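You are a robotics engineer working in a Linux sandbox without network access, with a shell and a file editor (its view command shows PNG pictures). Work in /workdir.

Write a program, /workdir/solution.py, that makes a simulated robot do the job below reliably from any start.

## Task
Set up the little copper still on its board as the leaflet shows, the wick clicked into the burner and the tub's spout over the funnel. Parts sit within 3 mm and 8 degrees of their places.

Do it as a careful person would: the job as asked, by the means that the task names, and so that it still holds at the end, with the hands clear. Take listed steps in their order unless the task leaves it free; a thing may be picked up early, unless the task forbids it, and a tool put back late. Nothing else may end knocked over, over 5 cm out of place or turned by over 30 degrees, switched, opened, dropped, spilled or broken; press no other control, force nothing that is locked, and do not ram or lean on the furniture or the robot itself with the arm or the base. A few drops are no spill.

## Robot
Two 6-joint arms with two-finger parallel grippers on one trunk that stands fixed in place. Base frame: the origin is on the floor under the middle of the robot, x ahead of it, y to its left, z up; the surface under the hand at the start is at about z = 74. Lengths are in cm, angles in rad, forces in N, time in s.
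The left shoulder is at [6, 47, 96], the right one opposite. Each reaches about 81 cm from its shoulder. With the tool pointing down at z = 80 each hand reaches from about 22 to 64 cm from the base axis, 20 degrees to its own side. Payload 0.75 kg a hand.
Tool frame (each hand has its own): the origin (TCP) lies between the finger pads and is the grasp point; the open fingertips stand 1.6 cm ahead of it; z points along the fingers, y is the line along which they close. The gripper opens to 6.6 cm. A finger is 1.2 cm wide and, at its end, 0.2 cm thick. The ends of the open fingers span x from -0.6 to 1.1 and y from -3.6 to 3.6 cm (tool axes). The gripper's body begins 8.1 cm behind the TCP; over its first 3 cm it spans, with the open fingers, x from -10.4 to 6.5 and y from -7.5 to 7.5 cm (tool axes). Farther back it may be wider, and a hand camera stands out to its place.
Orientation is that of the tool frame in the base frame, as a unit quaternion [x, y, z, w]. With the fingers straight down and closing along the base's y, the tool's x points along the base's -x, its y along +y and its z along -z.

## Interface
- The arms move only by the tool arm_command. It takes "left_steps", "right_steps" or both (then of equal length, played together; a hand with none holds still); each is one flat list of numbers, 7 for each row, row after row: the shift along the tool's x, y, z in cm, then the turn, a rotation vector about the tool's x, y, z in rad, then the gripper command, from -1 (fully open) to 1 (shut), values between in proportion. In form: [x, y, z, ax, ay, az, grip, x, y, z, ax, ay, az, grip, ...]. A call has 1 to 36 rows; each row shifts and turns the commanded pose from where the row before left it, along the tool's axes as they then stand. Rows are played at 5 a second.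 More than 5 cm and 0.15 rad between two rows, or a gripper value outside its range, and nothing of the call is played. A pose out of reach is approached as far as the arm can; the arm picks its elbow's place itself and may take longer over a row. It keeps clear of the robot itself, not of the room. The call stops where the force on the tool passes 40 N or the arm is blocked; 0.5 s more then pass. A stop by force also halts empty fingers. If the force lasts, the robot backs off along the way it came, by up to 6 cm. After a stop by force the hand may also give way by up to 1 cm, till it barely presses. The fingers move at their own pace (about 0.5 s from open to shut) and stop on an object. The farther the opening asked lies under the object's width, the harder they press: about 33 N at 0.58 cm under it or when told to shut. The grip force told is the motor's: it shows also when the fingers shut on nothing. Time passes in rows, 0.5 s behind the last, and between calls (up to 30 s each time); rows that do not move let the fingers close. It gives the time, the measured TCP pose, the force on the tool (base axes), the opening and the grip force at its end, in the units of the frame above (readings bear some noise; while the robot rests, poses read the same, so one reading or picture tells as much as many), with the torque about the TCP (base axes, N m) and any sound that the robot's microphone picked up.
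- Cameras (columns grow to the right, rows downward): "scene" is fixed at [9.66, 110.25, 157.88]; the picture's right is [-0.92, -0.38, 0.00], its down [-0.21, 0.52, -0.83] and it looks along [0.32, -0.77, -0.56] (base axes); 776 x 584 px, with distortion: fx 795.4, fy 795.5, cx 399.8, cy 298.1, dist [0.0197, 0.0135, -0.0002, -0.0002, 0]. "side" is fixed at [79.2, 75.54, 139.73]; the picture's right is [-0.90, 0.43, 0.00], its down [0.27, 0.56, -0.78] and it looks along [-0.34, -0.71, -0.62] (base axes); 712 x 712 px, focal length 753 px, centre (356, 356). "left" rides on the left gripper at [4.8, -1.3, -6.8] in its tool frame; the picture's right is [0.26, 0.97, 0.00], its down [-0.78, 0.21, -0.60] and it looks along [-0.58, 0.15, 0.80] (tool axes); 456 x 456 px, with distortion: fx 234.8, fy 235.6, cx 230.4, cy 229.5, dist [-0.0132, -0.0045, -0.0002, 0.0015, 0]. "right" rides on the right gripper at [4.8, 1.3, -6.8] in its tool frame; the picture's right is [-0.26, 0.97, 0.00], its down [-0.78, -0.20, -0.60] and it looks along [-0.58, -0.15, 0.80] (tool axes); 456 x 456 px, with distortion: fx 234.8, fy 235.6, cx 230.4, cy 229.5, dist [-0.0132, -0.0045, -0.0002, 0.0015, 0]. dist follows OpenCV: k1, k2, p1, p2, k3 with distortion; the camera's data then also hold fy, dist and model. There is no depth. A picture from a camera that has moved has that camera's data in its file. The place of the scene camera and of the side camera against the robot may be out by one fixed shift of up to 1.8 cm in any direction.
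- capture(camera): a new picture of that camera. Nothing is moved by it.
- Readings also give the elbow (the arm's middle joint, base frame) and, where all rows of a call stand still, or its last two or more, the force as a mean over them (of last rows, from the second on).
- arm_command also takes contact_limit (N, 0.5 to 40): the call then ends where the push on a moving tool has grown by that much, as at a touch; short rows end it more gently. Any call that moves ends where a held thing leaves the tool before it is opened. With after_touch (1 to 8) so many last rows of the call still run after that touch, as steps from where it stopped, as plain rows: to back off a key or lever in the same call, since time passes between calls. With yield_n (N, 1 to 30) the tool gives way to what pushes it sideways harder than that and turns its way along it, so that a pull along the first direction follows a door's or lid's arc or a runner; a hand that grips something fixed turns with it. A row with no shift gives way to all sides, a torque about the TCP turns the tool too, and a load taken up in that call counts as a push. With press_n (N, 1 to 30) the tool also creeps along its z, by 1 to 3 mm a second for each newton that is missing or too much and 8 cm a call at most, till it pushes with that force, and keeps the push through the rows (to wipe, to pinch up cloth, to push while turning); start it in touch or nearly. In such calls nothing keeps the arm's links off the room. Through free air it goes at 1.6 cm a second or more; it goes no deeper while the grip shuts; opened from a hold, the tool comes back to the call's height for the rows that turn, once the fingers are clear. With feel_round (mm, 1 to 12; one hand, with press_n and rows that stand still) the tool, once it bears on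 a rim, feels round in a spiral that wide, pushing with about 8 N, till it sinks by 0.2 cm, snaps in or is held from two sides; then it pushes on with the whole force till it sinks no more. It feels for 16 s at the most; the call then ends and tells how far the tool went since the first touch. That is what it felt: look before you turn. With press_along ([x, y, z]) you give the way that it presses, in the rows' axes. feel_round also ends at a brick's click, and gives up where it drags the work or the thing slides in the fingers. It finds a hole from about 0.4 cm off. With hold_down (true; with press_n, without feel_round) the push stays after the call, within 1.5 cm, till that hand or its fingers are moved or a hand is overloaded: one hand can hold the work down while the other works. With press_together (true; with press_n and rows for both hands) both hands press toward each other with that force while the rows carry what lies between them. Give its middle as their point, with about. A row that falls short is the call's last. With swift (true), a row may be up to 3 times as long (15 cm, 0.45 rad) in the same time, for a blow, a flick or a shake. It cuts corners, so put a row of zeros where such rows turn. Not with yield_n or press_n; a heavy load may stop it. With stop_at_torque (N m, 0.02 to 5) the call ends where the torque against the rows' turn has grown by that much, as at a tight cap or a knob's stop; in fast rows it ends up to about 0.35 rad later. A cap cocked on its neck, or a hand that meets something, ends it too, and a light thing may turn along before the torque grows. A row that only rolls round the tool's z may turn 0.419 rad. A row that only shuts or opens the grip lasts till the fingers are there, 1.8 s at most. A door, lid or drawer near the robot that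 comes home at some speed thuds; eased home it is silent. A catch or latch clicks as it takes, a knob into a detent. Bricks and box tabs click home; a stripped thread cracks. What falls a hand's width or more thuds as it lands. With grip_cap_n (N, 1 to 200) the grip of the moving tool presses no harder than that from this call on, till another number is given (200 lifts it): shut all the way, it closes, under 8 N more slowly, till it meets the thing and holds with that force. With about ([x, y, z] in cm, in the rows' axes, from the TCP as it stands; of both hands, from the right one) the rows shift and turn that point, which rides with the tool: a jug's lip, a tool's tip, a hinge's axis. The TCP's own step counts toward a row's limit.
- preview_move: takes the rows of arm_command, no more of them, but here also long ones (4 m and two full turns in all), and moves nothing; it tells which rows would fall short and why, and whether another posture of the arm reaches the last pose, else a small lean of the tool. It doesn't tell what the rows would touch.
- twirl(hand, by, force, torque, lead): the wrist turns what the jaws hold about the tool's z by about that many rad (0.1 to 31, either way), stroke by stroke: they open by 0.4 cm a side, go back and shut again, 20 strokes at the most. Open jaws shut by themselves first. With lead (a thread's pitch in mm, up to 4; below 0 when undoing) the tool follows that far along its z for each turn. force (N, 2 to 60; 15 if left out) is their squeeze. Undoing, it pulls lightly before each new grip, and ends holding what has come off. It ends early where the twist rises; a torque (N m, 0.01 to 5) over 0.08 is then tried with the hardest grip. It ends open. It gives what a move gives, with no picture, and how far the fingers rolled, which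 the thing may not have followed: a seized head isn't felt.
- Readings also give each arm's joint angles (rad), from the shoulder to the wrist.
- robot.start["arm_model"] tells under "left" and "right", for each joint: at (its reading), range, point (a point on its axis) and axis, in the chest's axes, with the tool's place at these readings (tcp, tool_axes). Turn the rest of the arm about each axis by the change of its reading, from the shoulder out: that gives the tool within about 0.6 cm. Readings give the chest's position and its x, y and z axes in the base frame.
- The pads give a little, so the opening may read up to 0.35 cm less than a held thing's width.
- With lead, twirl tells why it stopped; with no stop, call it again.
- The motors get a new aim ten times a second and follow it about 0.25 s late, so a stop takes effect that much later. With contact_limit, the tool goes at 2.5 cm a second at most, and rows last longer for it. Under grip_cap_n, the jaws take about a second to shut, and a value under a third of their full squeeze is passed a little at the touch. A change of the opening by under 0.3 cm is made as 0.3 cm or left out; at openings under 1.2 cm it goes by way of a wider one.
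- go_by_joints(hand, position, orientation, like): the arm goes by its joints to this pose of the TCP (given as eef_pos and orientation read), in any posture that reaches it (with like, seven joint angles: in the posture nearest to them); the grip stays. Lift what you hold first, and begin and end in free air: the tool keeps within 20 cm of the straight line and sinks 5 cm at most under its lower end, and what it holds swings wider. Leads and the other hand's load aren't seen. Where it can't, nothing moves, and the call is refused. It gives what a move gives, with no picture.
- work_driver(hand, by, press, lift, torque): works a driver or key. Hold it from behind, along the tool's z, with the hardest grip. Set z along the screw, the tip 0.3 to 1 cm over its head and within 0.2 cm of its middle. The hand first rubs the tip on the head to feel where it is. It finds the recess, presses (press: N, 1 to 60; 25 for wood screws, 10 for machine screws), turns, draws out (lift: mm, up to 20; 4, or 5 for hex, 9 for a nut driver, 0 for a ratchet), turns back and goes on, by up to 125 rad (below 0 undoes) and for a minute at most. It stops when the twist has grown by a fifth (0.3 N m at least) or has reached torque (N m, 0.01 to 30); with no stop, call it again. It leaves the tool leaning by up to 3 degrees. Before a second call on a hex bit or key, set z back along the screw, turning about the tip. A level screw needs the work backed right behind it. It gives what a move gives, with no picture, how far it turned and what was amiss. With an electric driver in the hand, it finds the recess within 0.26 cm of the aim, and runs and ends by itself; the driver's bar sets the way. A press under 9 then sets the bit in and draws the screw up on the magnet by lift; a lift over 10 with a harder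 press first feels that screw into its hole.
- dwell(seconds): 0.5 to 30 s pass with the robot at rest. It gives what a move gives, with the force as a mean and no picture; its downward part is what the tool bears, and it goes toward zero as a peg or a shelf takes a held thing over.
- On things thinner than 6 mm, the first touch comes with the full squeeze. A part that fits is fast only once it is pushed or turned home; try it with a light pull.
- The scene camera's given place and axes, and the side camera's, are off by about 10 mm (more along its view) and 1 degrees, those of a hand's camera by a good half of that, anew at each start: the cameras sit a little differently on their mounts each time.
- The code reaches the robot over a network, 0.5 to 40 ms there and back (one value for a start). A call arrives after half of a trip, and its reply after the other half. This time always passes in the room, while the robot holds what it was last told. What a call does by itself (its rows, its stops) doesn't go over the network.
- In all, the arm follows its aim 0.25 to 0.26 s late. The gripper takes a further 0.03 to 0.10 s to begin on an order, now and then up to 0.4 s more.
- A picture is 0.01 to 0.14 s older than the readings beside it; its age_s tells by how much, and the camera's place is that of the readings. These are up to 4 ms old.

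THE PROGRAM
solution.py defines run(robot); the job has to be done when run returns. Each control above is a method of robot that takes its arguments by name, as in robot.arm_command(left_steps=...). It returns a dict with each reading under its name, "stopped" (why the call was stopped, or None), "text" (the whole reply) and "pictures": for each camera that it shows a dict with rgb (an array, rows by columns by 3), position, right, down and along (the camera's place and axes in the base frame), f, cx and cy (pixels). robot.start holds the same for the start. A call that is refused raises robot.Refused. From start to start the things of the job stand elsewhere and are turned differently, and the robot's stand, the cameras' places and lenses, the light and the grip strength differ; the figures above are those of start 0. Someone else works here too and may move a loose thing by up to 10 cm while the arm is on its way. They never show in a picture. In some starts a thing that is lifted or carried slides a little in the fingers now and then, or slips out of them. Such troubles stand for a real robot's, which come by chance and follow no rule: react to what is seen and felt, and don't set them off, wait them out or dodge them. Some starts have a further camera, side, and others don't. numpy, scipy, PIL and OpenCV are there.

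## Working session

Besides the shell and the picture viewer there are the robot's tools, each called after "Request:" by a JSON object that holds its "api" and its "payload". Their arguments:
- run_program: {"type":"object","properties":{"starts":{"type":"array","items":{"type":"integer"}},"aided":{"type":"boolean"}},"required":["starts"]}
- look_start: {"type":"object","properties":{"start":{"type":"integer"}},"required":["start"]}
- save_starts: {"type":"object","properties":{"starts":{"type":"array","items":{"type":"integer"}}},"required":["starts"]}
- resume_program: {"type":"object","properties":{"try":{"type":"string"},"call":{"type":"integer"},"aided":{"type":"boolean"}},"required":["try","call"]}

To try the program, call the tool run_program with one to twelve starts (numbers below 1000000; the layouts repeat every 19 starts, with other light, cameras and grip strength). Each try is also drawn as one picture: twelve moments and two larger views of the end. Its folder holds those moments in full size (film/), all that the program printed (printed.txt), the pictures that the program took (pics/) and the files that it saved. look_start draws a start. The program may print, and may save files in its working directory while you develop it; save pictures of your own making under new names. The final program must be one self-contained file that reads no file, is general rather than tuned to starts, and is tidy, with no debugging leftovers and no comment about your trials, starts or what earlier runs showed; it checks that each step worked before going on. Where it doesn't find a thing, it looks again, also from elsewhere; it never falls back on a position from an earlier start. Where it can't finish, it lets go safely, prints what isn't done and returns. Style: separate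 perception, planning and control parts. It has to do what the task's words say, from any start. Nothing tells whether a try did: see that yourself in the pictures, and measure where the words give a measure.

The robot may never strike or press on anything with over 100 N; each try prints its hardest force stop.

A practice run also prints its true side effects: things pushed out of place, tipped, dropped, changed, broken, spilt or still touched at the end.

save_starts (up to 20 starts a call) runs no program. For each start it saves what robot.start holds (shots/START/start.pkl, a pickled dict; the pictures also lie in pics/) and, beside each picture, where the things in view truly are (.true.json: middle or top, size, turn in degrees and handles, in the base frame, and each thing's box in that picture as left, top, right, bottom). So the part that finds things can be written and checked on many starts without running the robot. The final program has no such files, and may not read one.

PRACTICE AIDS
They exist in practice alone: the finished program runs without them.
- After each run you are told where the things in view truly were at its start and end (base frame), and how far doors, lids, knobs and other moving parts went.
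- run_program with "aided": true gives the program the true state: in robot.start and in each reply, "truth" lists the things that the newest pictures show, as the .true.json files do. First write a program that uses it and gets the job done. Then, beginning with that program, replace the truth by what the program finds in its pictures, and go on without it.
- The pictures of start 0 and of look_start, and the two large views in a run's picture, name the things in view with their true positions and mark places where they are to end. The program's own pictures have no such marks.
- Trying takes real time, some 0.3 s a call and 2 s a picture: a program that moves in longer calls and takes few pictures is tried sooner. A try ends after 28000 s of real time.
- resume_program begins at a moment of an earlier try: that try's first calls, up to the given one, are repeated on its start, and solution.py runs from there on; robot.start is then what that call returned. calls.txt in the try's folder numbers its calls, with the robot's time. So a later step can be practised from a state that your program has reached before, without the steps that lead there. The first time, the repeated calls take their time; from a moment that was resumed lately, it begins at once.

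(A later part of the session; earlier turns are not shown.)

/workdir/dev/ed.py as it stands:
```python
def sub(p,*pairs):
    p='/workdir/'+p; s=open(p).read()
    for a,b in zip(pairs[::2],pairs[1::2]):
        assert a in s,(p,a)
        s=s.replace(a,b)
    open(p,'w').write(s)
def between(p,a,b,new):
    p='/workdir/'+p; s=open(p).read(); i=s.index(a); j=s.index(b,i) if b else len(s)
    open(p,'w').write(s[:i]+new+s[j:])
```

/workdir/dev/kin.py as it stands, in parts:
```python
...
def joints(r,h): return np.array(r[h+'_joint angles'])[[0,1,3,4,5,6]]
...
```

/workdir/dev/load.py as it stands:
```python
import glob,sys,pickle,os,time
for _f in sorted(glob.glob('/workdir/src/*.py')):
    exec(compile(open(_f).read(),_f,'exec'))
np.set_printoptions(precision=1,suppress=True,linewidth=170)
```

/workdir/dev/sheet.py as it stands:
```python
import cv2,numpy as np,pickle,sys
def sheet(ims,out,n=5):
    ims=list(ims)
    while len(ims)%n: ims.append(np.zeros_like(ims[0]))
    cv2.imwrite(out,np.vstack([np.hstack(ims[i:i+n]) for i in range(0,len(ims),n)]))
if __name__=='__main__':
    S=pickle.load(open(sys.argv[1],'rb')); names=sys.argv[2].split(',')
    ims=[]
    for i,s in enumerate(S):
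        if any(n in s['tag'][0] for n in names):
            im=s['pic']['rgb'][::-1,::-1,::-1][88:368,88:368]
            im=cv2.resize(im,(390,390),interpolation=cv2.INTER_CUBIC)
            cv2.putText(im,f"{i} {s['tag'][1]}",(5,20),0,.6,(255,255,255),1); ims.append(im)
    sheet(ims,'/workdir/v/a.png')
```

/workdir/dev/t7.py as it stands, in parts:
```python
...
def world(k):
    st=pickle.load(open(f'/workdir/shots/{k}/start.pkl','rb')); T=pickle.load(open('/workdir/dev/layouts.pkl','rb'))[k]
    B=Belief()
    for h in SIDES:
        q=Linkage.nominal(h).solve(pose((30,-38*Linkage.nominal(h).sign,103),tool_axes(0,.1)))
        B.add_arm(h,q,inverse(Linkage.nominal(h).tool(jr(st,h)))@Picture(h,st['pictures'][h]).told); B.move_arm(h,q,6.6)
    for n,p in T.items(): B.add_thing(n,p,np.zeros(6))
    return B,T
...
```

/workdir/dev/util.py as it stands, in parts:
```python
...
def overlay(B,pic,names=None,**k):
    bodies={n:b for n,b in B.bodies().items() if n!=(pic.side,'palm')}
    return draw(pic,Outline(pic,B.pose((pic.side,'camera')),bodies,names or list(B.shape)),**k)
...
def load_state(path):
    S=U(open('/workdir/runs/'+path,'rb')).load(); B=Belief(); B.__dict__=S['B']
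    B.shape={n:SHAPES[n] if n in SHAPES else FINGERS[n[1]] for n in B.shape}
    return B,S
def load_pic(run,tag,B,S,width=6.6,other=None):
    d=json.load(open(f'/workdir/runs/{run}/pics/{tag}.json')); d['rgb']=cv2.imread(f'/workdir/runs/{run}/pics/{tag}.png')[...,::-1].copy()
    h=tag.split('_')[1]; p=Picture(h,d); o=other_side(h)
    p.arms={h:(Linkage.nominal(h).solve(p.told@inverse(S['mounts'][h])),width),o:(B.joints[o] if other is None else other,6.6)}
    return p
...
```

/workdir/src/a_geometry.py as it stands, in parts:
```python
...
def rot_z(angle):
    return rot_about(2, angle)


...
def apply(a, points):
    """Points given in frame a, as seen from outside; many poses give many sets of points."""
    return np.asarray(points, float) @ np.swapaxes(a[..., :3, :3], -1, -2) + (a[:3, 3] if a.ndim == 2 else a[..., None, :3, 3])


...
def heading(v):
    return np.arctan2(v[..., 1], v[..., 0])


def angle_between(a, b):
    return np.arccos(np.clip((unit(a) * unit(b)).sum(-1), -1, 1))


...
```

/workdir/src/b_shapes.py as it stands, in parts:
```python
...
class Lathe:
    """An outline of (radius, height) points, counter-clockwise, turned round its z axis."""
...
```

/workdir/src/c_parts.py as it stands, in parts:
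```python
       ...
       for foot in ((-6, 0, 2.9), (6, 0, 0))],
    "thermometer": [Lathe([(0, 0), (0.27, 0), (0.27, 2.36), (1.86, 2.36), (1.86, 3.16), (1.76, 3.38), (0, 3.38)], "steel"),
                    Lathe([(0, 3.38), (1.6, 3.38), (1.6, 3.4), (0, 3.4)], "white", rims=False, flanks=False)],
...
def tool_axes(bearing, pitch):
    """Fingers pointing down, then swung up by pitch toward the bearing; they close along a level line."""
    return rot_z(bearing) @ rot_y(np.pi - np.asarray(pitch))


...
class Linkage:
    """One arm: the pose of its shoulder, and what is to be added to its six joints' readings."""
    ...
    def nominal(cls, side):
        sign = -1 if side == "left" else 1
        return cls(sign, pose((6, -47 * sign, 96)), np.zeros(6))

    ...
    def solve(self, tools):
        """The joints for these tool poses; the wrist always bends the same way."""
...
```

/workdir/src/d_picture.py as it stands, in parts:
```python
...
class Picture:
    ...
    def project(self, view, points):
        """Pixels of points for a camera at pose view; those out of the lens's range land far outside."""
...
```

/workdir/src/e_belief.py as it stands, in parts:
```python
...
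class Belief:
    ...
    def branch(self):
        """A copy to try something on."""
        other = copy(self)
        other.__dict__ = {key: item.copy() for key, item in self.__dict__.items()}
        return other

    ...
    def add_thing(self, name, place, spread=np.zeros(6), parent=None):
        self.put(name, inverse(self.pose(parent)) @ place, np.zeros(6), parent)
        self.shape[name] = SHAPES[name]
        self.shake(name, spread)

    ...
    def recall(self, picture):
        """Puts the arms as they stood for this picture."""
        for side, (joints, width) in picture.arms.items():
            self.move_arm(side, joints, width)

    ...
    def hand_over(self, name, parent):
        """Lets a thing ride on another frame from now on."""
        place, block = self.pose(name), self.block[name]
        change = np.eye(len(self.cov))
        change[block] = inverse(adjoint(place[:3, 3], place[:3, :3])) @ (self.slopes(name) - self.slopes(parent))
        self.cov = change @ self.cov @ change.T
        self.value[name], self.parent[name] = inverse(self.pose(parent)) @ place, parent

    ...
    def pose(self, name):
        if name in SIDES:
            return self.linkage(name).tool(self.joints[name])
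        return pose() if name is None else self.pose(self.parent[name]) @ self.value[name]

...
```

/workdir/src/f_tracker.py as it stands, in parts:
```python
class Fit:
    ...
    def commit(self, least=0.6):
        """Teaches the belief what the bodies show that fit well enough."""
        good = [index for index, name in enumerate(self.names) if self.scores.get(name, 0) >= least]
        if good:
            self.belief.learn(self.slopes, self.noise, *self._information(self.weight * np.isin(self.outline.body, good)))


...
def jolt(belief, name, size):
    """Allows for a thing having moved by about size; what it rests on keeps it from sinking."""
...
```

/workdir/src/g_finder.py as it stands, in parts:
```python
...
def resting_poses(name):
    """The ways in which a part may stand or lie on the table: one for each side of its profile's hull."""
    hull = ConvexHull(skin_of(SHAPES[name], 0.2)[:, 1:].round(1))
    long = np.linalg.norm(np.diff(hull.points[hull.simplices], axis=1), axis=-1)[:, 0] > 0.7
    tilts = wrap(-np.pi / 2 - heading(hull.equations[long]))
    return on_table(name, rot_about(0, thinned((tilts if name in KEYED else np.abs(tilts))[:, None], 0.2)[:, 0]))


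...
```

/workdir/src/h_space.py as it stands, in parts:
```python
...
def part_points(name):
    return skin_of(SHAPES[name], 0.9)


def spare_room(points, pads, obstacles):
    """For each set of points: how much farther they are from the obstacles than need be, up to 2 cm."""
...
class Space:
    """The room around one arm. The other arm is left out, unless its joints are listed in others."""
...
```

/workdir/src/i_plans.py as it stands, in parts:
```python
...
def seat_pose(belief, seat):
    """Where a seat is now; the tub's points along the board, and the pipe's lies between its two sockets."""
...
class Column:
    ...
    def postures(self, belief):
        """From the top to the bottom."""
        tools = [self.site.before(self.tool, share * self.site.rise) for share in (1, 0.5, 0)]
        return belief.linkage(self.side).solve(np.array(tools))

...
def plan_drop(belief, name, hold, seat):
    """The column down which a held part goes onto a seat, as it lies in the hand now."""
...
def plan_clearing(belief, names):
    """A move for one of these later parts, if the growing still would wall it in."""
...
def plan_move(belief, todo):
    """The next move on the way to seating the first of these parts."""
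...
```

View /workdir/v/a.png

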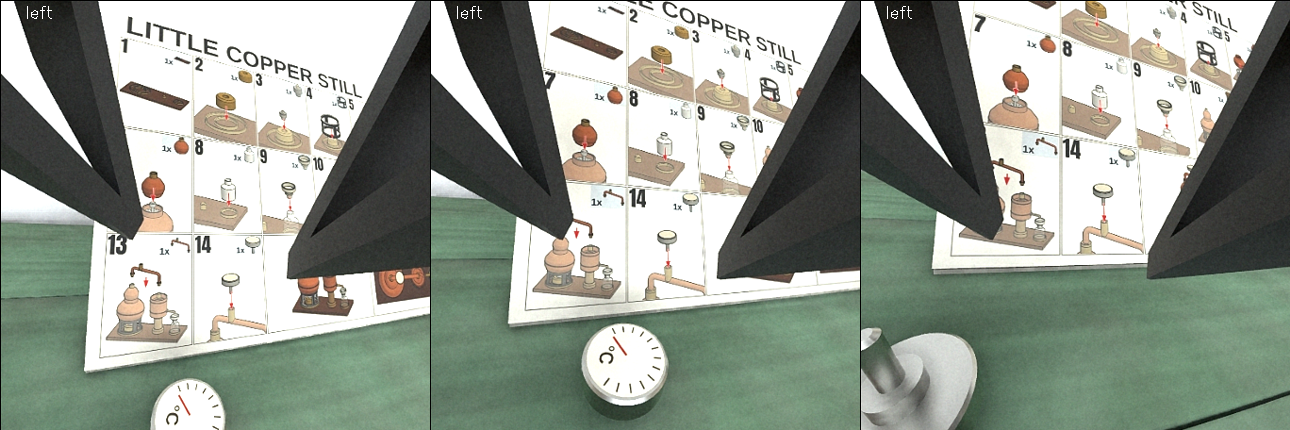

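```bash
cd /workdir && sed -n '27,50p' runs/042_start222/log.txt | cut -c1-200; python - <<'E'
import cv2,numpy as np
ims=[cv2.imread(f'/workdir/runs/042_start222/pics/{t}.png')[::-1,::-1] for t in ('057_left','060_left')]
ims=[cv2.resize(cv2.convertScaleAbs(i,alpha=1.3),None,fx=1.4,fy=1.4,interpolation=cv2.INTER_CUBIC) for i in ims]
cv2.imwrite('/workdir/v/b.png',np.hstack(ims))
E
```

```text
  90.0 c33   park left
  90.0 c33   take_view right [ 56.24 -18.85  74.  ] ['tub']
  96.3 c36   found ['tub'] 2 {'tub': (1.11, [56.2, -18.9, 74.0], 0, -5)} 8.9s
  96.3 c36  pick thermometer col(left [66.67 12.48 77.8 ] lean36 b-27 rise10.5)
 113.4 c38   L1 l thermometer=99 moved [-0.1  -0.02  0.  ] |  w5.84
 114.7 c40   L2 l thermometer=91 moved [-0.24  0.    0.  ] |  w5.84
 115.8 c42   L3 l thermometer=55 moved [0. 0. 0.] |  w5.84
 115.8 c42   TROUBLE in pick the thermometer is not where it was believed to be
 115.8 c42  STATE 42 ['burner']
 117.6 c43  find_again thermometer
 117.6 c43   park right
 121.1 c44   take_view left [66.77 12.24 74.  ] ['thermometer']
 122.5 c46   park right
 122.5 c46   take_view left [66.77 12.24 74.  ] ['thermometer']
 127.2 c49   found ['thermometer'] 2 {'thermometer': (0.93, [63.1, 19.2, 77.4], 179, -35)} 8.5s
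 127.2 c49  pick burner col(left [35.   39.24 76.59] lean19 b70 rise10.5)
 143.5 c51   L4 l burner=92 moved [-0.1   0.01  0.  ] | tri94 w6.55
 144.9 c53   L5 l burner=92 moved [ 0.01  0.01 -0.  ] | tri94 w6.55
 146.1 c55   L6 l burner=93 moved [ 0.   -0.01  0.  ] |  w6.55
 147.2 c57   L7 l burner=95 moved [-0.01 -0.    0.  ] |  w6.55
 148.5 c59   L8 l burner=92 moved [-0.  0.  0.] |  w6.55
 150.2 c60   opening 0.00 -> 4.44
 152.3 c62   L9 l burner=94 inhand [-0.01  0.05  0.  ] | tri93 w4.44
 153.9 c63  place burner seat(board )
```

View /workdir/v/b.png

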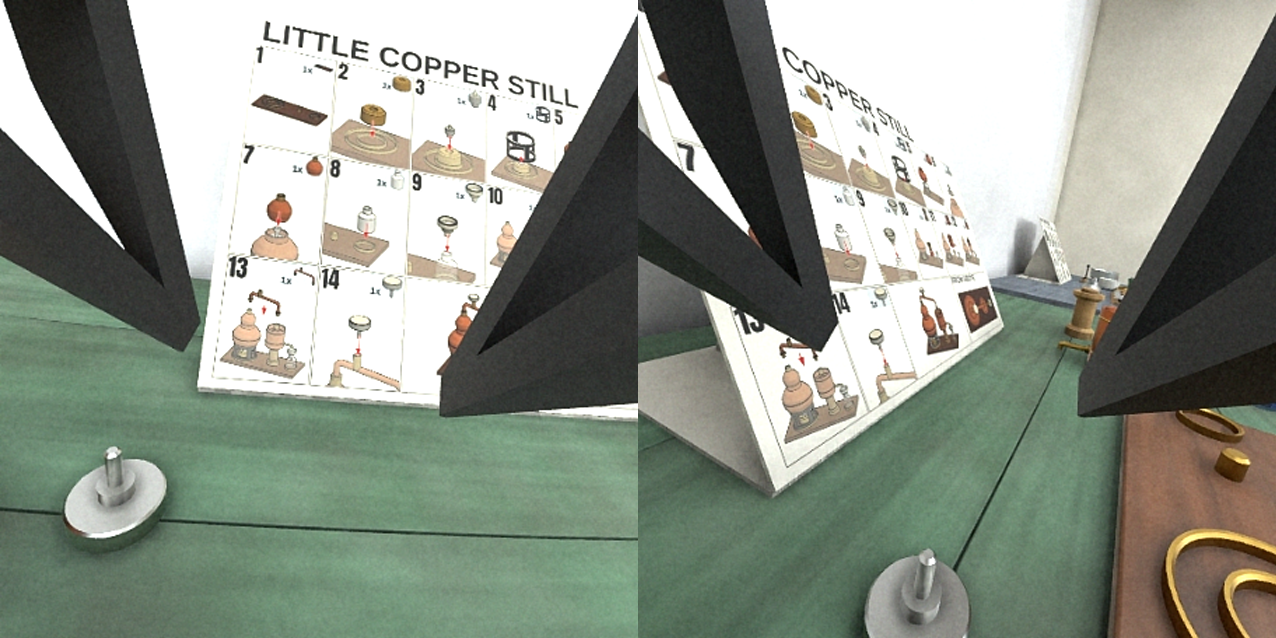

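```bash
cd /workdir && cat dev/t9.py dev/t7.py dev/all.sh; sed -n 70,140p src/h_space.py; grep -n "def upright" -A4 src/*.py; grep -n "def jolt" -A8 src/*.py; grep -n "def effort" -A5 src/*.py
```

```text
# righting coverage: python dev/t9.py N part...
import os; os.environ['OMP_NUM_THREADS']='1'
exec(open('/workdir/dev/t7.py').read().split('if __name__')[0])
rng=np.random.default_rng(1)
for name in sys.argv[2:]:
  for rest in resting_poses(name):
    tilt=int(angle_between(rest[:3,2],UP)/DEG)
    if tilt<5 or (tilt>170 and name not in('burner','sieve','funnel','thermometer')) or (name,tilt) in (('pillar',153),('helmet',56),('coil',126),('flask',116),('boiler',33),('pipe',71),('pipe',68)): continue
    out=[]; t0=time.time()
    for k in rng.choice(19,int(sys.argv[1]),replace=False):
        B,T=world(k); B=foreseen(B,name); todo=list(SEATS)[list(SEATS).index(name):]
        for _ in range(200):
            xy=T[name][:2,3]+rng.normal(size=2)*(2+_/10); p=pose((*xy,0),rot_z(rng.uniform(0,6.3)))@rest
            if spare_room(apply(p,part_points(name))[None],np.full(len(part_points(name)),.2),Space(B,'left',skip=[name]).obstacles)[0]>0: break
        B.add_thing(name,p); line=''
        for step in range(5):
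            try: m=plan_move(B,todo)
            except Trouble: line+='X'; break
            n=m.name; h=m.column.side; g=seat_pose(B,m.seat); B.joints[h]=m.column.postures(B)[-1]; B.hand_over(n,h)
            try: plan_drop(B,n,m.column.site.hold,m.seat)
            except Trouble: line+='!'
            if m.seat is SEATS[name]: line+='G'; break
            a=angle_between(g[:3,2],UP)/DEG; line+='o' if n!=name else 's' if a<8 else 't' if a<25 else 'l'
            if 8<a<25: g=pose((*g[:2,3],TABLE),rot_z(heading(g[:3,0])))
            B.add_thing(n,g)
        out.append(line)
    print(name,tilt,' '.join(out),'%.0fs'%(time.time()-t0),flush=True)
exec(open('/workdir/dev/util.py').read())
import json
def world(k):
    st=pickle.load(open(f'/workdir/shots/{k}/start.pkl','rb')); T=pickle.load(open('/workdir/dev/layouts.pkl','rb'))[k]
    B=Belief()
    for h in SIDES:
        q=Linkage.nominal(h).solve(pose((30,-38*Linkage.nominal(h).sign,103),tool_axes(0,.1)))
        B.add_arm(h,q,inverse(Linkage.nominal(h).tool(jr(st,h)))@Picture(h,st['pictures'][h]).told); B.move_arm(h,q,6.6)
    for n,p in T.items(): B.add_thing(n,p,np.zeros(6))
    return B,T
if __name__=='__main__':
  for k in map(int,sys.argv[2:]):
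    B,T=world(k); t0=time.time(); line=''; todo=[n for n in SEATS]
    while len(todo)>13-int(sys.argv[1]) and todo:
        n=todo[0]
        try: m=plan_move(B,todo)
        except Trouble as e:
            line+=' %s XX'%n[:3]; B.add_thing(n,seat_pose(B,SEATS[n]),np.zeros(6)); todo.pop(0); continue
        n=m.name; h=m.column.side; g=seat_pose(B,m.seat); B.joints[h]=m.column.postures(B)[-1]; B.hand_over(n,h)
        try: c=plan_drop(B,n,m.column.site.hold,m.seat)
        except Trouble: line+=' DROPFAIL'; c=m.column
        line+=' %s %s%d'%(n[:3],h[0],round(angle_between(-c.tool[:3,2],UP)/DEG))
        if m.seat is SEATS[n]:
            todo.pop(0); P=c.postures(B); B.joints[h]=P[0]; tg=g[:3,3]+m.seat.depth*UP; o=other_side(h)
            q=plan_view(B,o,tg,[n,m.seat.base],P,c.tool[:3,2]-c.tool[:3,0])
            if q is None: line+='(-)'
            else:
                d=tg-(B.linkage(o).tool(q)@B.value[o,'camera'])[:3,3]
                line+='(%d)'%(np.linalg.norm(d))
        else: line+='->%d,%d'%tuple(g[:2,3])+('/%d'%(heading(m.seat.place[:3,0])/DEG) if n=='pipe' else '')+('/s%d'%(np.arcsin((inverse(B.value[n]))[2,1])/DEG) if n=='wick' else '')
        B.add_thing(n,g,np.zeros(6))
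    print(k,line,round(time.time()-t0),flush=True)
export OMP_NUM_THREADS=1; (python $1 ${2:-99} 0 1 2 3 4 5 6 7 8 9 > /tmp/a.txt 2>&1 &  python $1 ${2:-99} 10 11 12 13 14 15 16 17 18 > /tmp/b.txt 2>&1; wait); cat /tmp/a.txt /tmp/b.txt
        points, pads = self.points(postures, OPEN, True)
        return spare_room(points, pads, self._other_arm(other_joints)).min() < 0

    def points(self, joints, opening, loaded):
        """For each row of joints: points on the arm, and the room that each needs."""
        hand, signs, pads = hand_points(self.side)
        hand = np.vstack([hand + np.outer(signs, (0, opening / 2, 0))] + (self.load if loaded else []))
        frames = self.linkage.frames(joints)
        limb = np.outer(np.arange(0, 31, 3.0), UP)
        points = np.concatenate([apply(frames[5], hand), apply(frames[2], limb)], axis=1)
        return points, np.r_[pads, np.full(len(hand) - len(pads), 0.3), np.full(len(limb), 5.0)]

    def lowest(self, joints, opening, loaded=True):
        return self.points(joints, opening, loaded)[0][..., 2].min(1)

    def clearance(self, joints, opening, loaded=True, floor=TABLE):
        """For each row of joints: the room to spare, up to 2 cm."""
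        points, pads = self.points(joints, opening, loaded)
        over_table = (points[..., 2] - np.maximum(TABLE + pads, floor)).min(1)
        return np.minimum(spare_room(points, pads, self.obstacles), over_table)

    def route(self, start, goal, opening):
        """Waypoints from start to goal that keep above the loose things, and wide of the rest."""
        ends = np.array([start, goal])
        end_points = self.linkage.tool(ends)[:, :3, 3]
        end_spare = np.minimum(self.clearance(ends, opening, floor=CRUISE - 2), 1.5) - 0.2

        def spare(joints):
            away = np.linalg.norm(self.linkage.tool(joints)[:, None, :3, 3] - end_points, axis=-1)
            wanted = np.minimum((end_spare + 0.2 * away).min(1), 1.5)
            return self.clearance(joints, opening, floor=CRUISE - 2) - wanted

        @cache
        def passable(a, b):
            return spare(np.linspace(nodes[a], nodes[b], int(effort(nodes[a], nodes[b]) / 0.035) + 3)).min() > 0

        nodes = ends
        if passable(0, 1):
            return [goal]
        nodes = np.r_[ends, self._stations(start, goal, spare)]
        lengths = effort(nodes[:, None], nodes) + 0.25
        for _ in range(250):
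            before = dijkstra(lengths, indices=0, return_predecessors=True)[1]
            if before[1] < 0:
                break
            chain = [1]
            while chain[0]:
                chain.insert(0, before[chain[0]])
            blocked = next((pair for pair in zip(chain, chain[1:]) if not passable(*pair)), None)
            if blocked is None:
                return list(nodes[chain[1:]])
            lengths[blocked] = np.inf
        raise NoWay(f"no free way for the {self.side} arm")

    def _stations(self, start, goal, spare):
        """Free postures beside the straight way, mostly above it and nearer to the shoulder."""
        dice = np.random.default_rng(0)
        shares = np.clip(dice.uniform(-0.3, 1.3, (400, 1)), 0, 1)
        tools = self.linkage.tool(start + shares * (goal - start))
        inward = unit((self.linkage.base[:3, 3] - tools[:, :3, 3]) * (1, 1, 0))
        shifts = dice.uniform(0, 1, (400, 1)) * inward + np.outer(dice.uniform(-0.1, 1.2, 400), UP)
        joints = self.linkage.solve(shifted(tools, (shifts + 0.3 * dice.normal(size=(400, 3))) * dice.uniform(3, 22, (400, 1))))
        joints = joints[self.linkage.room(joints) > 0.02][:150]
        return joints[spare(joints) > 0][:36] if len(joints) else joints


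def effort(a, b):
    """A distance between postures."""
    return np.linalg.norm((a - b) * (1, 1, 0.8, 0.35, 0.4, 0.25), axis=-1)
src/a_geometry.py:117:def upright(place):
src/a_geometry.py-118-    return place[2, 2] > 0.97
src/a_geometry.py-119-
src/a_geometry.py-120-
src/a_geometry.py-121-def heading(v):
src/f_tracker.py:85:def jolt(belief, name, size):
src/f_tracker.py-86-    """Allows for a thing having moved by about size; what it rests on keeps it from sinking."""
src/f_tracker.py-87-    slant, freedom = abs(belief.pose(name)[2, 2]), np.ones(6)
src/f_tracker.py-88-    if belief.parent[name] in SHAPES:
src/f_tracker.py-89-        freedom = (1, 1, 0.15, 0.5, 0.5, 1)
src/f_tracker.py-90-    elif belief.parent[name] is None and not 0.04 < slant < 0.998:
src/f_tracker.py-91-        freedom = (1, 1, 0, 0, 0, 0.4 if slant > 0.5 else 2)
src/f_tracker.py-92-    belief.shake(name, size * JOLT * freedom)
src/f_tracker.py-93-
src/h_space.py:136:def effort(a, b):
src/h_space.py-137-    """A distance between postures."""
src/h_space.py-138-    return np.linalg.norm((a - b) * (1, 1, 0.8, 0.35, 0.4, 0.25), axis=-1)
```

```bash
cd /workdir && cat src/b_shapes.py | sed -n 1,150p; cat src/f_tracker.py
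```

```text
# =====================================================================================
# Solids: each lists its edges as seen from a point, is hit by rays and tells distances
# =====================================================================================


class Lathe:
    """An outline of (radius, height) points, counter-clockwise, turned round its z axis."""

    def __init__(self, outline, paint, place=None, rims=True, flanks=True):
        self.outline = np.array(outline, float)
        self.paint, self.rims, self.flanks = paint, rims, flanks
        self.place = pose() if place is None else place
        self.start = self.outline
        self.run = np.roll(self.outline, -1, axis=0) - self.outline
        self.normal = unit(self.run[:, ::-1] * [1, -1])
        self.solid = self.start[:, 0] + np.abs(self.run[:, 0]) > 1e-6
        low, high = self.outline[:, 1].min(), self.outline[:, 1].max()
        self.middle = np.array([0, 0, (low + high) / 2])
        self.reach = np.hypot(self.outline[:, 0].max(), (high - low) / 2)

    def edges(self, eye, spacing):
        """Points, tangents, outward directions and whether each is on a contour."""
        found = []
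        before = np.roll(self.normal, 1, axis=0)
        for (r, z), n0, n1 in zip(self.outline, before, self.normal):
            if r < 1e-6 or not self.rims:
                continue
            count = int(np.clip(2 * np.pi * r / spacing, 12, 160))
            angle = (np.arange(count) + 0.37) * 2 * np.pi / count
            out = np.c_[np.cos(angle), np.sin(angle), np.zeros(count)]
            points = r * out + z * UP
            view = unit(eye - points)
            face0, face1 = ((view * (n[0] * out + n[1] * UP)).sum(1) > 0 for n in (n0, n1))
            contour = (face0 != face1) & (n0[0] * n1[1] - n0[1] * n1[0] > 0)
            keep = contour | (face0 & face1 & (n0 @ n1 < 0.8))
            mean = unit(n0 + n1)
            found.append([a[keep] for a in (points, np.cross(UP, out), mean[0] * out + mean[1] * UP, contour)])
        for (r, z), run, n in zip(self.start[self.solid], self.run[self.solid], self.normal[self.solid]):
            length = np.linalg.norm(run)
            if n[0] < 0.05 or length < 0.4 * spacing or not self.flanks:
                continue
            cosine = (r - n[1] * (eye[2] - z) / n[0]) / (np.hypot(eye[0], eye[1]) + 1e-9)
            if abs(cosine) >= 1:
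                continue
            count = int(np.ceil(length / spacing))
            along = ((np.arange(count) + 0.5) / count)[:, None]
            for side in (-1, 1):
                out = rot_z(heading(eye) + side * np.arccos(cosine))[:, 0]
                line = run[0] * out + run[1] * UP
                ones = np.ones((count, 1))
                found.append([r * out + z * UP + along * line, ones * line / length,
                              ones * (n[0] * out + n[1] * UP), np.ones(count, bool)])
        return found

    def hit(self, eye, rays):
        """How far each ray goes before it meets the solid."""
        (r0, z0), (dr, dz) = self.start[self.solid].T, self.run[self.solid].T
        flat = np.abs(dz) < 1e-6
        slope = dr / np.where(flat, 1, dz)
        base, grow = r0 + slope * (eye[2] - z0), slope * rays[:, 2:]
        across, toward = (rays[:, :2] ** 2).sum(1)[:, None], (rays[:, :2] @ eye[:2])[:, None]
        a, b, c = across - grow ** 2, toward - base * grow, eye[:2] @ eye[:2] - base ** 2
        with np.errstate(invalid="ignore", divide="ignore"):
            root = np.sqrt(b * b - a * c)
            best = np.full(len(rays), np.inf)
            for t in ((-b - root) / a, (-b + root) / a):
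                part = (eye[2] + t * rays[:, 2:] - z0) / dz
                best = np.minimum(best, np.where((part >= 0) & (part <= 1) & (t > 0) & ~flat, t, np.inf).min(1))
            if flat.any():
                t = (z0[flat] - eye[2]) / rays[:, 2:]
                part = (np.sqrt(eye[:2] @ eye[:2] + 2 * t * toward + t * t * across) - r0[flat]) / dr[flat]
                best = np.minimum(best, np.where((part >= 0) & (part <= 1) & (t > 0), t, np.inf).min(1))
        return best

    def distance(self, points):
        """From each point to the surface; below zero inside."""
        offset = np.c_[np.hypot(points[:, 0], points[:, 1]), points[:, 2]][:, None] - self.start[self.solid]
        run = self.run[self.solid]
        along = np.clip((offset * run).sum(-1) / (run * run).sum(-1), 0, 1)
        level = offset[..., 1] / np.where(np.abs(run[:, 1]) < 1e-9, 1e-9, run[:, 1])
        inside = ((level >= 0) & (level < 1) & (level * run[:, 0] > offset[..., 0])).sum(1) % 2
        return np.linalg.norm(offset - along[..., None] * run, axis=-1).min(1) * (1 - 2 * inside)

    def skin(self, spacing):
        """Points all over the surface."""
        points = []
        for start, run in zip(self.start[self.solid], self.run[self.solid]):
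            for r, z in np.linspace(start, start + run, int(np.linalg.norm(run) / spacing) + 1, endpoint=False):
                angle = np.linspace(0, 2 * np.pi, int(2 * np.pi * r / spacing) + 1, endpoint=False) + 7 * z
                points.append(r * rot_z(angle)[..., 0] + z * UP)
        return np.vstack(points)


class Convex:
    """The convex hull of some corners; lines lists the edges that may be matched in pictures."""

    def __init__(self, corners, paint, lines=(), place=None):
        self.corners, self.paint = np.array(corners, float), paint
        self.lines = np.array(lines, float).reshape(-1, 2, 3)
        self.place = pose() if place is None else place
        self.planes = np.unique(ConvexHull(self.corners).equations.round(6), axis=0)
        self.middle = (self.corners.min(0) + self.corners.max(0)) / 2
        self.reach = np.linalg.norm(self.corners - self.middle, axis=1).max()

    def edges(self, eye, spacing):
        found = []
        for a, b in self.lines:
            count = int(np.clip(np.linalg.norm(b - a) / spacing, 2, 70))
            faces = self.planes[np.argsort(-(self.planes @ np.r_[(a + b) / 2, 1]))[:2]]
            facing = faces @ np.r_[eye, 1] > 0
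            ones = np.ones((count, 1))
            found.append([a + (np.arange(count)[:, None] + 0.5) / count * (b - a), ones * unit(b - a),
                          ones * unit(faces[:, :3].sum(0)), np.full(count, facing[0] != facing[1])])
        return found

    def hit(self, eye, rays):
        rate = rays @ self.planes[:, :3].T
        rate = np.where(np.abs(rate) < 1e-9, 1e-9, rate)
        t = -(self.planes @ np.r_[eye, 1]) / rate
        enter, leave = np.where(rate < 0, t, 0).max(1), np.where(rate > 0, t, np.inf).min(1)
        return np.where(enter < leave, enter, np.inf)

    def distance(self, points):
        return (points @ self.planes[:, :3].T + self.planes[:, 3]).max(1)

    def skin(self, spacing):
        points = [self.corners]
        for a, b, c in self.corners[ConvexHull(self.corners).simplices]:
            shares = grid(*[np.linspace(0, 1, int(np.linalg.norm(end - a) / spacing) + 2) for end in (b, c)])
            points.append(a + shares[shares.sum(1) < 1 + 1e-9] @ [b - a, c - a])
        return np.vstack(points)


def block(low, high, paint, place=None):
    corners = np.array([[x, y, z] for x in (low[0], high[0]) for y in (low[1], high[1]) for z in (low[2], high[2])])
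    lines = [(a, b) for i, a in enumerate(corners) for b in corners[:i] if (a != b).sum() == 1]
    return Convex(corners, paint, lines, place)


def ring(inner, outer, low, high, paint, x=0.0):
    return Lathe([(inner, low), (outer, low), (outer, high), (inner, high)], paint, pose((x, 0, 0)))


def tube(path, radius, paint):
    """A round tube along a path of (x, z) points."""
    path = np.array([(x, 0, z) for x, z in path], float)
    return [Lathe([(0, 0), (radius, 0), (radius, length), (0, length)], paint, pose(a, rot_onto(b - a)), rims=False)
            for a, b, length in zip(path, path[1:], np.linalg.norm(np.diff(path, axis=0), axis=1))]



class Fit:
    """Lays the edges of some bodies onto a picture's, as far as the belief's doubts allow.

    scores tells how well each body that shows fits, with the tub's spout as an entry of its own,
    and counts tells on how many points that rests.
    """

    NOISE = np.array([0.015, 0.015, 0.015, 0.002, 0.002, 0.002, 0.3])
    FEWEST = 12

    def __init__(self, belief, picture, names):
        self.belief, self.picture = belief, picture
        camera = (picture.side, "camera")
        self.view = belief.pose(camera)
        self.bodies = {name: body for name, body in belief.bodies().items() if name != (picture.side, "palm")}
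        self.names, self.scores, self.counts = list(names), {}, {}
        self.outline = self._outline(np.zeros(7 * len(names)))
        if len(self.outline.pixels) < self.FEWEST:
            return
        self.slopes = np.vstack([np.pad(belief.relative(name, camera), ((0, 1), (0, 0))) for name in names])
        self.noise = np.diag(np.tile(self.NOISE ** 2, len(names)))
        self.spread = self.slopes @ belief.cov @ self.slopes.T + self.noise
        self.steps = self._search()
        for blur in (2.2, 1.4, 0.9):
            self._refine(blur)
        points = {name: (self.outline.body == index) & self.outline.contour for index, name in enumerate(names)}
        if "tub" in points:
            points["spout"] = points["tub"] & (self.outline.solid > 0)
        for name, own in points.items():
            if own.sum() >= (8 if name == "spout" else self.FEWEST):
                self.scores[name], self.counts[name] = self.weight[own].mean() / 0.8, own.sum()

    def _outline(self, steps):
        moved = {name: (self.bodies[name][0], nudged(self.bodies[name][1], step[:6]))
                 for name, step in zip(self.names, steps.reshape(-1, 7))}
        return Outline(self.picture, self.view, {**self.bodies, **moved}, self.names)

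    def _search(self):
        """Tries many likely steps, then ever finer changes of the best ones."""
        outline, dice = self.outline, np.random.default_rng(0)
        values, vectors = np.linalg.eigh(self.spread)
        root = vectors * np.sqrt(np.maximum(values, 0))
        _, sizes, axes = np.linalg.svd(outline.rates @ root / np.sqrt(len(outline.rates)), full_matrices=False)
        if sizes[0] < 1.0:
            return np.zeros(len(root))
        root, sizes = root @ axes[sizes > 0.5].T, sizes[sizes > 0.5]
        some = dice.permutation(len(outline.pixels))[:250]
        moves = (outline.moves[some] @ root).reshape(-1, len(sizes)).T
        trials = 1.3 * dice.normal(size=(2000, len(sizes)))
        for radius in np.geomspace(np.clip(sizes[0] / 3, 1.5, 6), 0.8, 7):
            pixels = outline.pixels[some] + (trials @ moves).reshape(len(trials), -1, 2)
            nearness = self.picture.edge_nearness(pixels, outline.normals[some], radius).mean(1)
            best = trials[np.argsort(0.5 * (trials ** 2).sum(1) - 70 * nearness)[:50]]
            trials = np.repeat(best, 12, axis=0)
            trials = np.r_[best, trials + np.minimum(0.7 * radius / sizes, 0.6) * dice.normal(size=trials.shape)]
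        return root @ best[0]

    def _refine(self, blur):
        self.outline = self._outline(self.steps)
        where, worth = self.outline.candidates(round(2.5 * blur + 1))
        drawn = self.outline.rates @ (self.steps * np.tile([1, 1, 1, 1, 1, 1, 0], len(self.names)))
        for _ in range(4):
            target, self.weight = soft_match(where, worth, self.outline.rates @ self.steps - drawn, blur)
            self.target = target + drawn
            weights, pull = self._information(self.weight / blur ** 2)
            self.steps = self.spread @ np.linalg.solve(np.eye(len(pull)) + weights @ self.spread, pull)

    def _information(self, weight):
        weighted = self.outline.rates.T * weight
        return weighted @ self.outline.rates, weighted @ self.target

    def commit(self, least=0.6):
        """Teaches the belief what the bodies show that fit well enough."""
        good = [index for index, name in enumerate(self.names) if self.scores.get(name, 0) >= least]
        if good:
            self.belief.learn(self.slopes, self.noise, *self._information(self.weight * np.isin(self.outline.body, good)))


SURE = 0.7
JOLT = np.array([1, 1, 1, 0.25, 0.25, 0.25])


def jolt(belief, name, size):
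    """Allows for a thing having moved by about size; what it rests on keeps it from sinking."""
    slant, freedom = abs(belief.pose(name)[2, 2]), np.ones(6)
    if belief.parent[name] in SHAPES:
        freedom = (1, 1, 0.15, 0.5, 0.5, 1)
    elif belief.parent[name] is None and not 0.04 < slant < 0.998:
        freedom = (1, 1, 0, 0, 0, 0.4 if slant > 0.5 else 2)
    belief.shake(name, size * JOLT * freedom)


def fit_in_turn(belief, pictures, names):
    """Teaches the belief what each of the pictures shows of a group of things."""
    fits = []
    for picture in pictures:
        fits.append(Fit(belief, picture, names))
        fits[-1].commit(SURE)
    return fits


def agreement(fits, name):
    """A thing's mean score over the pictures that show it, the tub's with its spout's; 1 if none does."""
    shown = [(fit.scores[key], min(fit.counts[key], 80)) for fit in fits
             for key in [name] + ["spout"] * (name == "tub") if key in fit.scores]
    return np.average(np.array(shown)[:, 0], weights=np.array(shown)[:, 1]) if shown else 1.0


def track(belief, pictures, watched):
    """Follows the things near the cameras, group by group; returns the best score of each that shows.

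    The watched things come last, and are also sought farther from where they are believed to be.
    """
    groups, scores = {}, {}
    for name in belief.things():
        if name != "leaflet" and any(np.linalg.norm(belief.pose(name)[:3, 3] - picture.told[:3, 3]) < 42 for picture in pictures):
            groups.setdefault(belief.root(name), []).append(name)
    for names in sorted(groups.values(), key=lambda names: (any(name in watched for name in names), -len(names))):
        best = fit_in_turn(belief.branch(), pictures, names)
        for name, size in product([name for name in names if name in watched], (0.25, 0.9)):
            to_beat = max(agreement(best, name) + 0.07 + 0.05 * size, SURE)
            if to_beat < 0.96:
                trial = belief.branch()
                jolt(trial, name, size)
                fits = fit_in_turn(trial, [fit.picture for fit in sorted(best, key=lambda fit: -fit.counts.get(name, 0))], names)
                if agreement(fits, name) > to_beat and any(name in fit.scores for fit in fits):
                    best = fits
        belief.adopt(best[0].belief)
        for fit in best:
            scores.update({name: max(score, scores.get(name, 0)) for name, score in fit.scores.items()})
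    return scores


def calibrate(belief, pictures):
    """Learns from the fingers in a hand's pictures how its camera sits; returns how well they fit in the end."""
    camera, fingers = (pictures[0].side, "camera"), [(pictures[0].side, sign) for sign in FINGERS]

    def attempt(shift):
        trial, marks = belief.branch(), []
        trial.value[camera] = shifted(belief.value[camera], shift)
        for picture in pictures:
            trial.recall(picture)
            fit = Fit(trial, picture, fingers)
            marks.append(min(fit.scores.get(finger, 0) for finger in fingers))
            if marks[-1] > SURE:
                fit.commit()
        return np.mean(marks), trial

    best = (0.0, belief)
    for shift in sorted(grid(*[np.linspace(-1.5, 1.5, 5)] * 3), key=np.linalg.norm)[:117]:
        best = max(best, attempt(shift), key=lambda pair: pair[0])
        if best[0] > 0.9:
            break
    again = attempt(best[1].value[camera][:3, 3] - belief.value[camera][:3, 3])
    mark, trial = again if again[0] > best[0] - 0.02 else best
    belief.adopt(trial)
    return mark
```

```bash
cd /workdir && python - <<'E'
exec(open('dev/ed.py').read())
sub('src/c_parts.py','''    "thermometer": [Lathe([(0, 0), (0.27, 0), (0.27, 2.36), (1.86, 2.36), (1.86, 3.16), (1.76, 3.38), (0, 3.38)], "steel"),''',
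'''    "thermometer": [Lathe([(0, 0), (0.15, 0), (0.3, 0.2), (0.3, 1.68), (0.68, 1.68), (0.68, 2.36), (1.86, 2.36), (1.86, 3.16),
                           (1.76, 3.38), (0, 3.38)], "steel"),''')
E
cat > dev/t12.py <<'E'
exec(open('/workdir/dev/util.py').read())
run='042_start222'; B,S=load_state(run+'/state_72.pkl') if 0 else load_state(run+'/state_90.pkl'); ims=[]
for tag in ('057_left','060_left'):
    p=load_pic(run,tag,B,S,6.6,Linkage.nominal('right').solve(pose((30,-40,103),tool_axes(0,.1)))); b=B.branch(); b.recall(p); jolt(b,'thermometer',.3)
    f=Fit(b,p,['thermometer']); f.commit(); print(f.scores)
    c=p.project(b.pose(('left','camera')),apply(b.pose('thermometer'),(0,0,1.7)))
    ims.append(overlay(b,p,['thermometer'],centre=c,half=50,zoom=6,gain=1.2,r=20))
sheet(ims,'/workdir/v/a.png',2)
E
python dev/t12.py
```

```text
{'thermometer': np.float64(0.8581367998936336)}
{'thermometer': np.float64(0.9242591672922029)}
```

View /workdir/v/a.png

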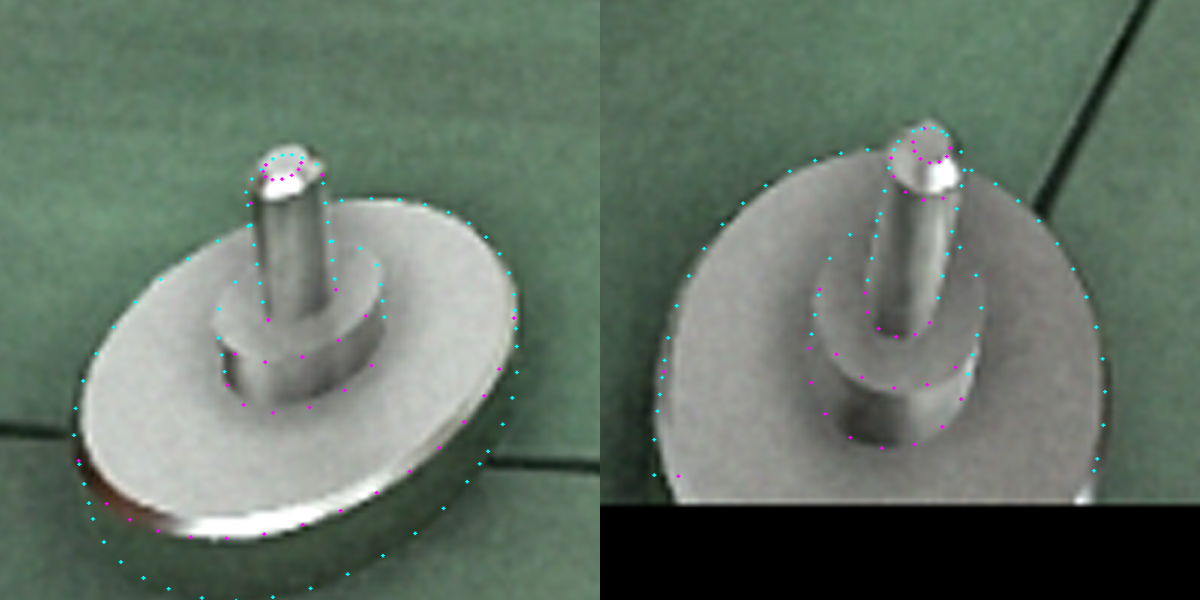

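```bash
cd /workdir && cat > dev/t13.py <<'E'
# topple scenarios: python dev/t13.py part seed n k0 k1 : the part topples at its first pick; the planner has to get it home
import os; os.environ['OMP_NUM_THREADS']='1'
exec(open('/workdir/dev/t7.py').read().split('if __name__')[0])
def rest_after(name,g):
    a=angle_between(g[:3,2],UP)/DEG
    if 8<a<25 and name in ROCKS_UPRIGHT: return pose((*g[:2,3],TABLE),rot_z(heading(g[:3,0])))
    return g
def first_pick(k,name):
    B,T=world(k); todo=list(SEATS)
    while todo[0]!=name:
        if plan_clearing(B,[name]): break
        B.add_thing(todo[0],seat_pose(B,SEATS[todo[0]])); todo.pop(0)
    return B,T,todo
def scenario(k,name,rest,rng):
    B,T,todo=first_pick(k,name)
    for _ in range(200):
        r=rng.uniform(0,3) if rng.random()<.55 else rng.uniform(3,10); a=rng.uniform(0,6.3)
        p=pose((*(T[name][:2,3]+(r+_/20)*np.array([np.cos(a),np.sin(a)])),0),rot_z(rng.uniform(0,6.3)))@rest
        pts=apply(p,part_points(name))
        if pts[:,0].min()>26 and spare_room(pts[None],np.full(len(pts),.1),Space(B,'left',skip=[name]).obstacles)[0]>0: break
    B.add_thing(name,p); return B,todo
def play(B,todo,name):
    line=''
    for step in range(30):
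        if todo[0]!=name:
            m=plan_clearing(B,[name])
            if m is None: B.add_thing(todo[0],seat_pose(B,SEATS[todo[0]])); todo.pop(0); continue
        else:
            try: m=plan_move(B,todo)
            except Trouble: return line+'X'
        n=m.name; h=m.column.side; g=seat_pose(B,m.seat); B.joints[h]=m.column.postures(B)[-1]; B.hand_over(n,h)
        try: plan_drop(B,n,m.column.site.hold,m.seat)
        except Trouble: line+='!'
        if m.seat is SEATS[name]: return line+'G'
        a=angle_between(g[:3,2],UP)/DEG; line+='o' if n!=name else 's' if a<8 else 't' if a<25 else 'l' if a<150 else 'u'
        B.add_thing(n,rest_after(n,g))
        if len(line)>6: return line+'X'
if __name__=='__main__':
  name=sys.argv[1]
  for rest in resting_poses(name):
    tilt=int(angle_between(rest[:3,2],UP)/DEG)
    if tilt<5 or (len(sys.argv)>3 and str(tilt) not in sys.argv[3:]): continue
    out=[]; t0=time.time()
    for k in range(19):
        B,todo=scenario(k,name,rest,np.random.default_rng([int(sys.argv[2]),k,tilt])); xy=B.pose(name)[:2,3]
        r=play(B,todo,name); out.append(r if r[-1]=='G' else '%s(%d:%d,%d)'%(r,k,*xy))
    print(name,tilt,'fail',sum('X' in o for o in out),' '.join(out),'%.0fs'%(time.time()-t0),flush=True)
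E
python - <<'E'
exec(open('/workdir/dev/util.py').read())
for n in SEATS: print(n,[int(angle_between(r[:3,2],UP)/DEG) for r in resting_poses(n)])
E
(timeout 570 python dev/t13.py thermometer 0 > /tmp/a.txt 2>&1 & timeout 570 python dev/t13.py funnel 0 > /tmp/b.txt 2>&1; wait); cat /tmp/a.txt /tmp/b.txt
```

```text
burner [0, 90, 179]
wick [90, 63, 0, 134]
trivet [90, 0, 179]
boiler [0, 90, 123, 33, 179, 68]
sieve [0, 117, 179]
helmet [179, 56, 0, 90, 119]
flask [0, 179, 90, 116]
funnel [56, 90, 179, 0]
pillar [88, 0, 153, 179]
tub [90, 0, 90, 179]
coil [0, 93, 126, 179]
pipe [92, 92, 179, 71, 0, 68]
thermometer [54, 179, 90]
thermometer 54 fail 1 G sG sG lG G G G lG G lG G G G X(13:62,3) G G G G G 98s
thermometer 179 fail 19 X(0:39,14) X(1:60,1) X(2:57,0) X(3:61,15) X(4:51,29) X(5:30,20) X(6:52,23) X(7:61,20) X(8:45,45) X(9:31,19) X(10:36,5) X(11:36,18) X(12:35,13) X(13:74,15) X(14:36,20) X(15:35,43) X(16:32,7) X(17:38,24) X(18:40,14) 70s
thermometer 90 fail 1 lG lG llG lG lG lG G lG G lG lG lG G X(13:64,3) lG lG lG lG lG 95s
funnel 56 fail 0 G oG oG G sG G G G G G G G sG G G G sG G G 72s
funnel 90 fail 1 G olG olG lsG lG lG lG lG G G lG G lG lG lG X(15:60,7) lG lG lG 132s
funnel 179 fail 19 X(0:37,-22) oX(1:44,-35) oX(2:35,-18) X(3:48,-15) X(4:34,12) X(5:37,-12) X(6:30,-27) X(7:37,-20) X(8:41,-32) X(9:34,-22) X(10:51,-14) X(11:34,-25) X(12:33,-35) X(13:52,-37) X(14:38,11) X(15:56,3) X(16:41,-18) X(17:33,-40) X(18:45,-11) 46s
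```

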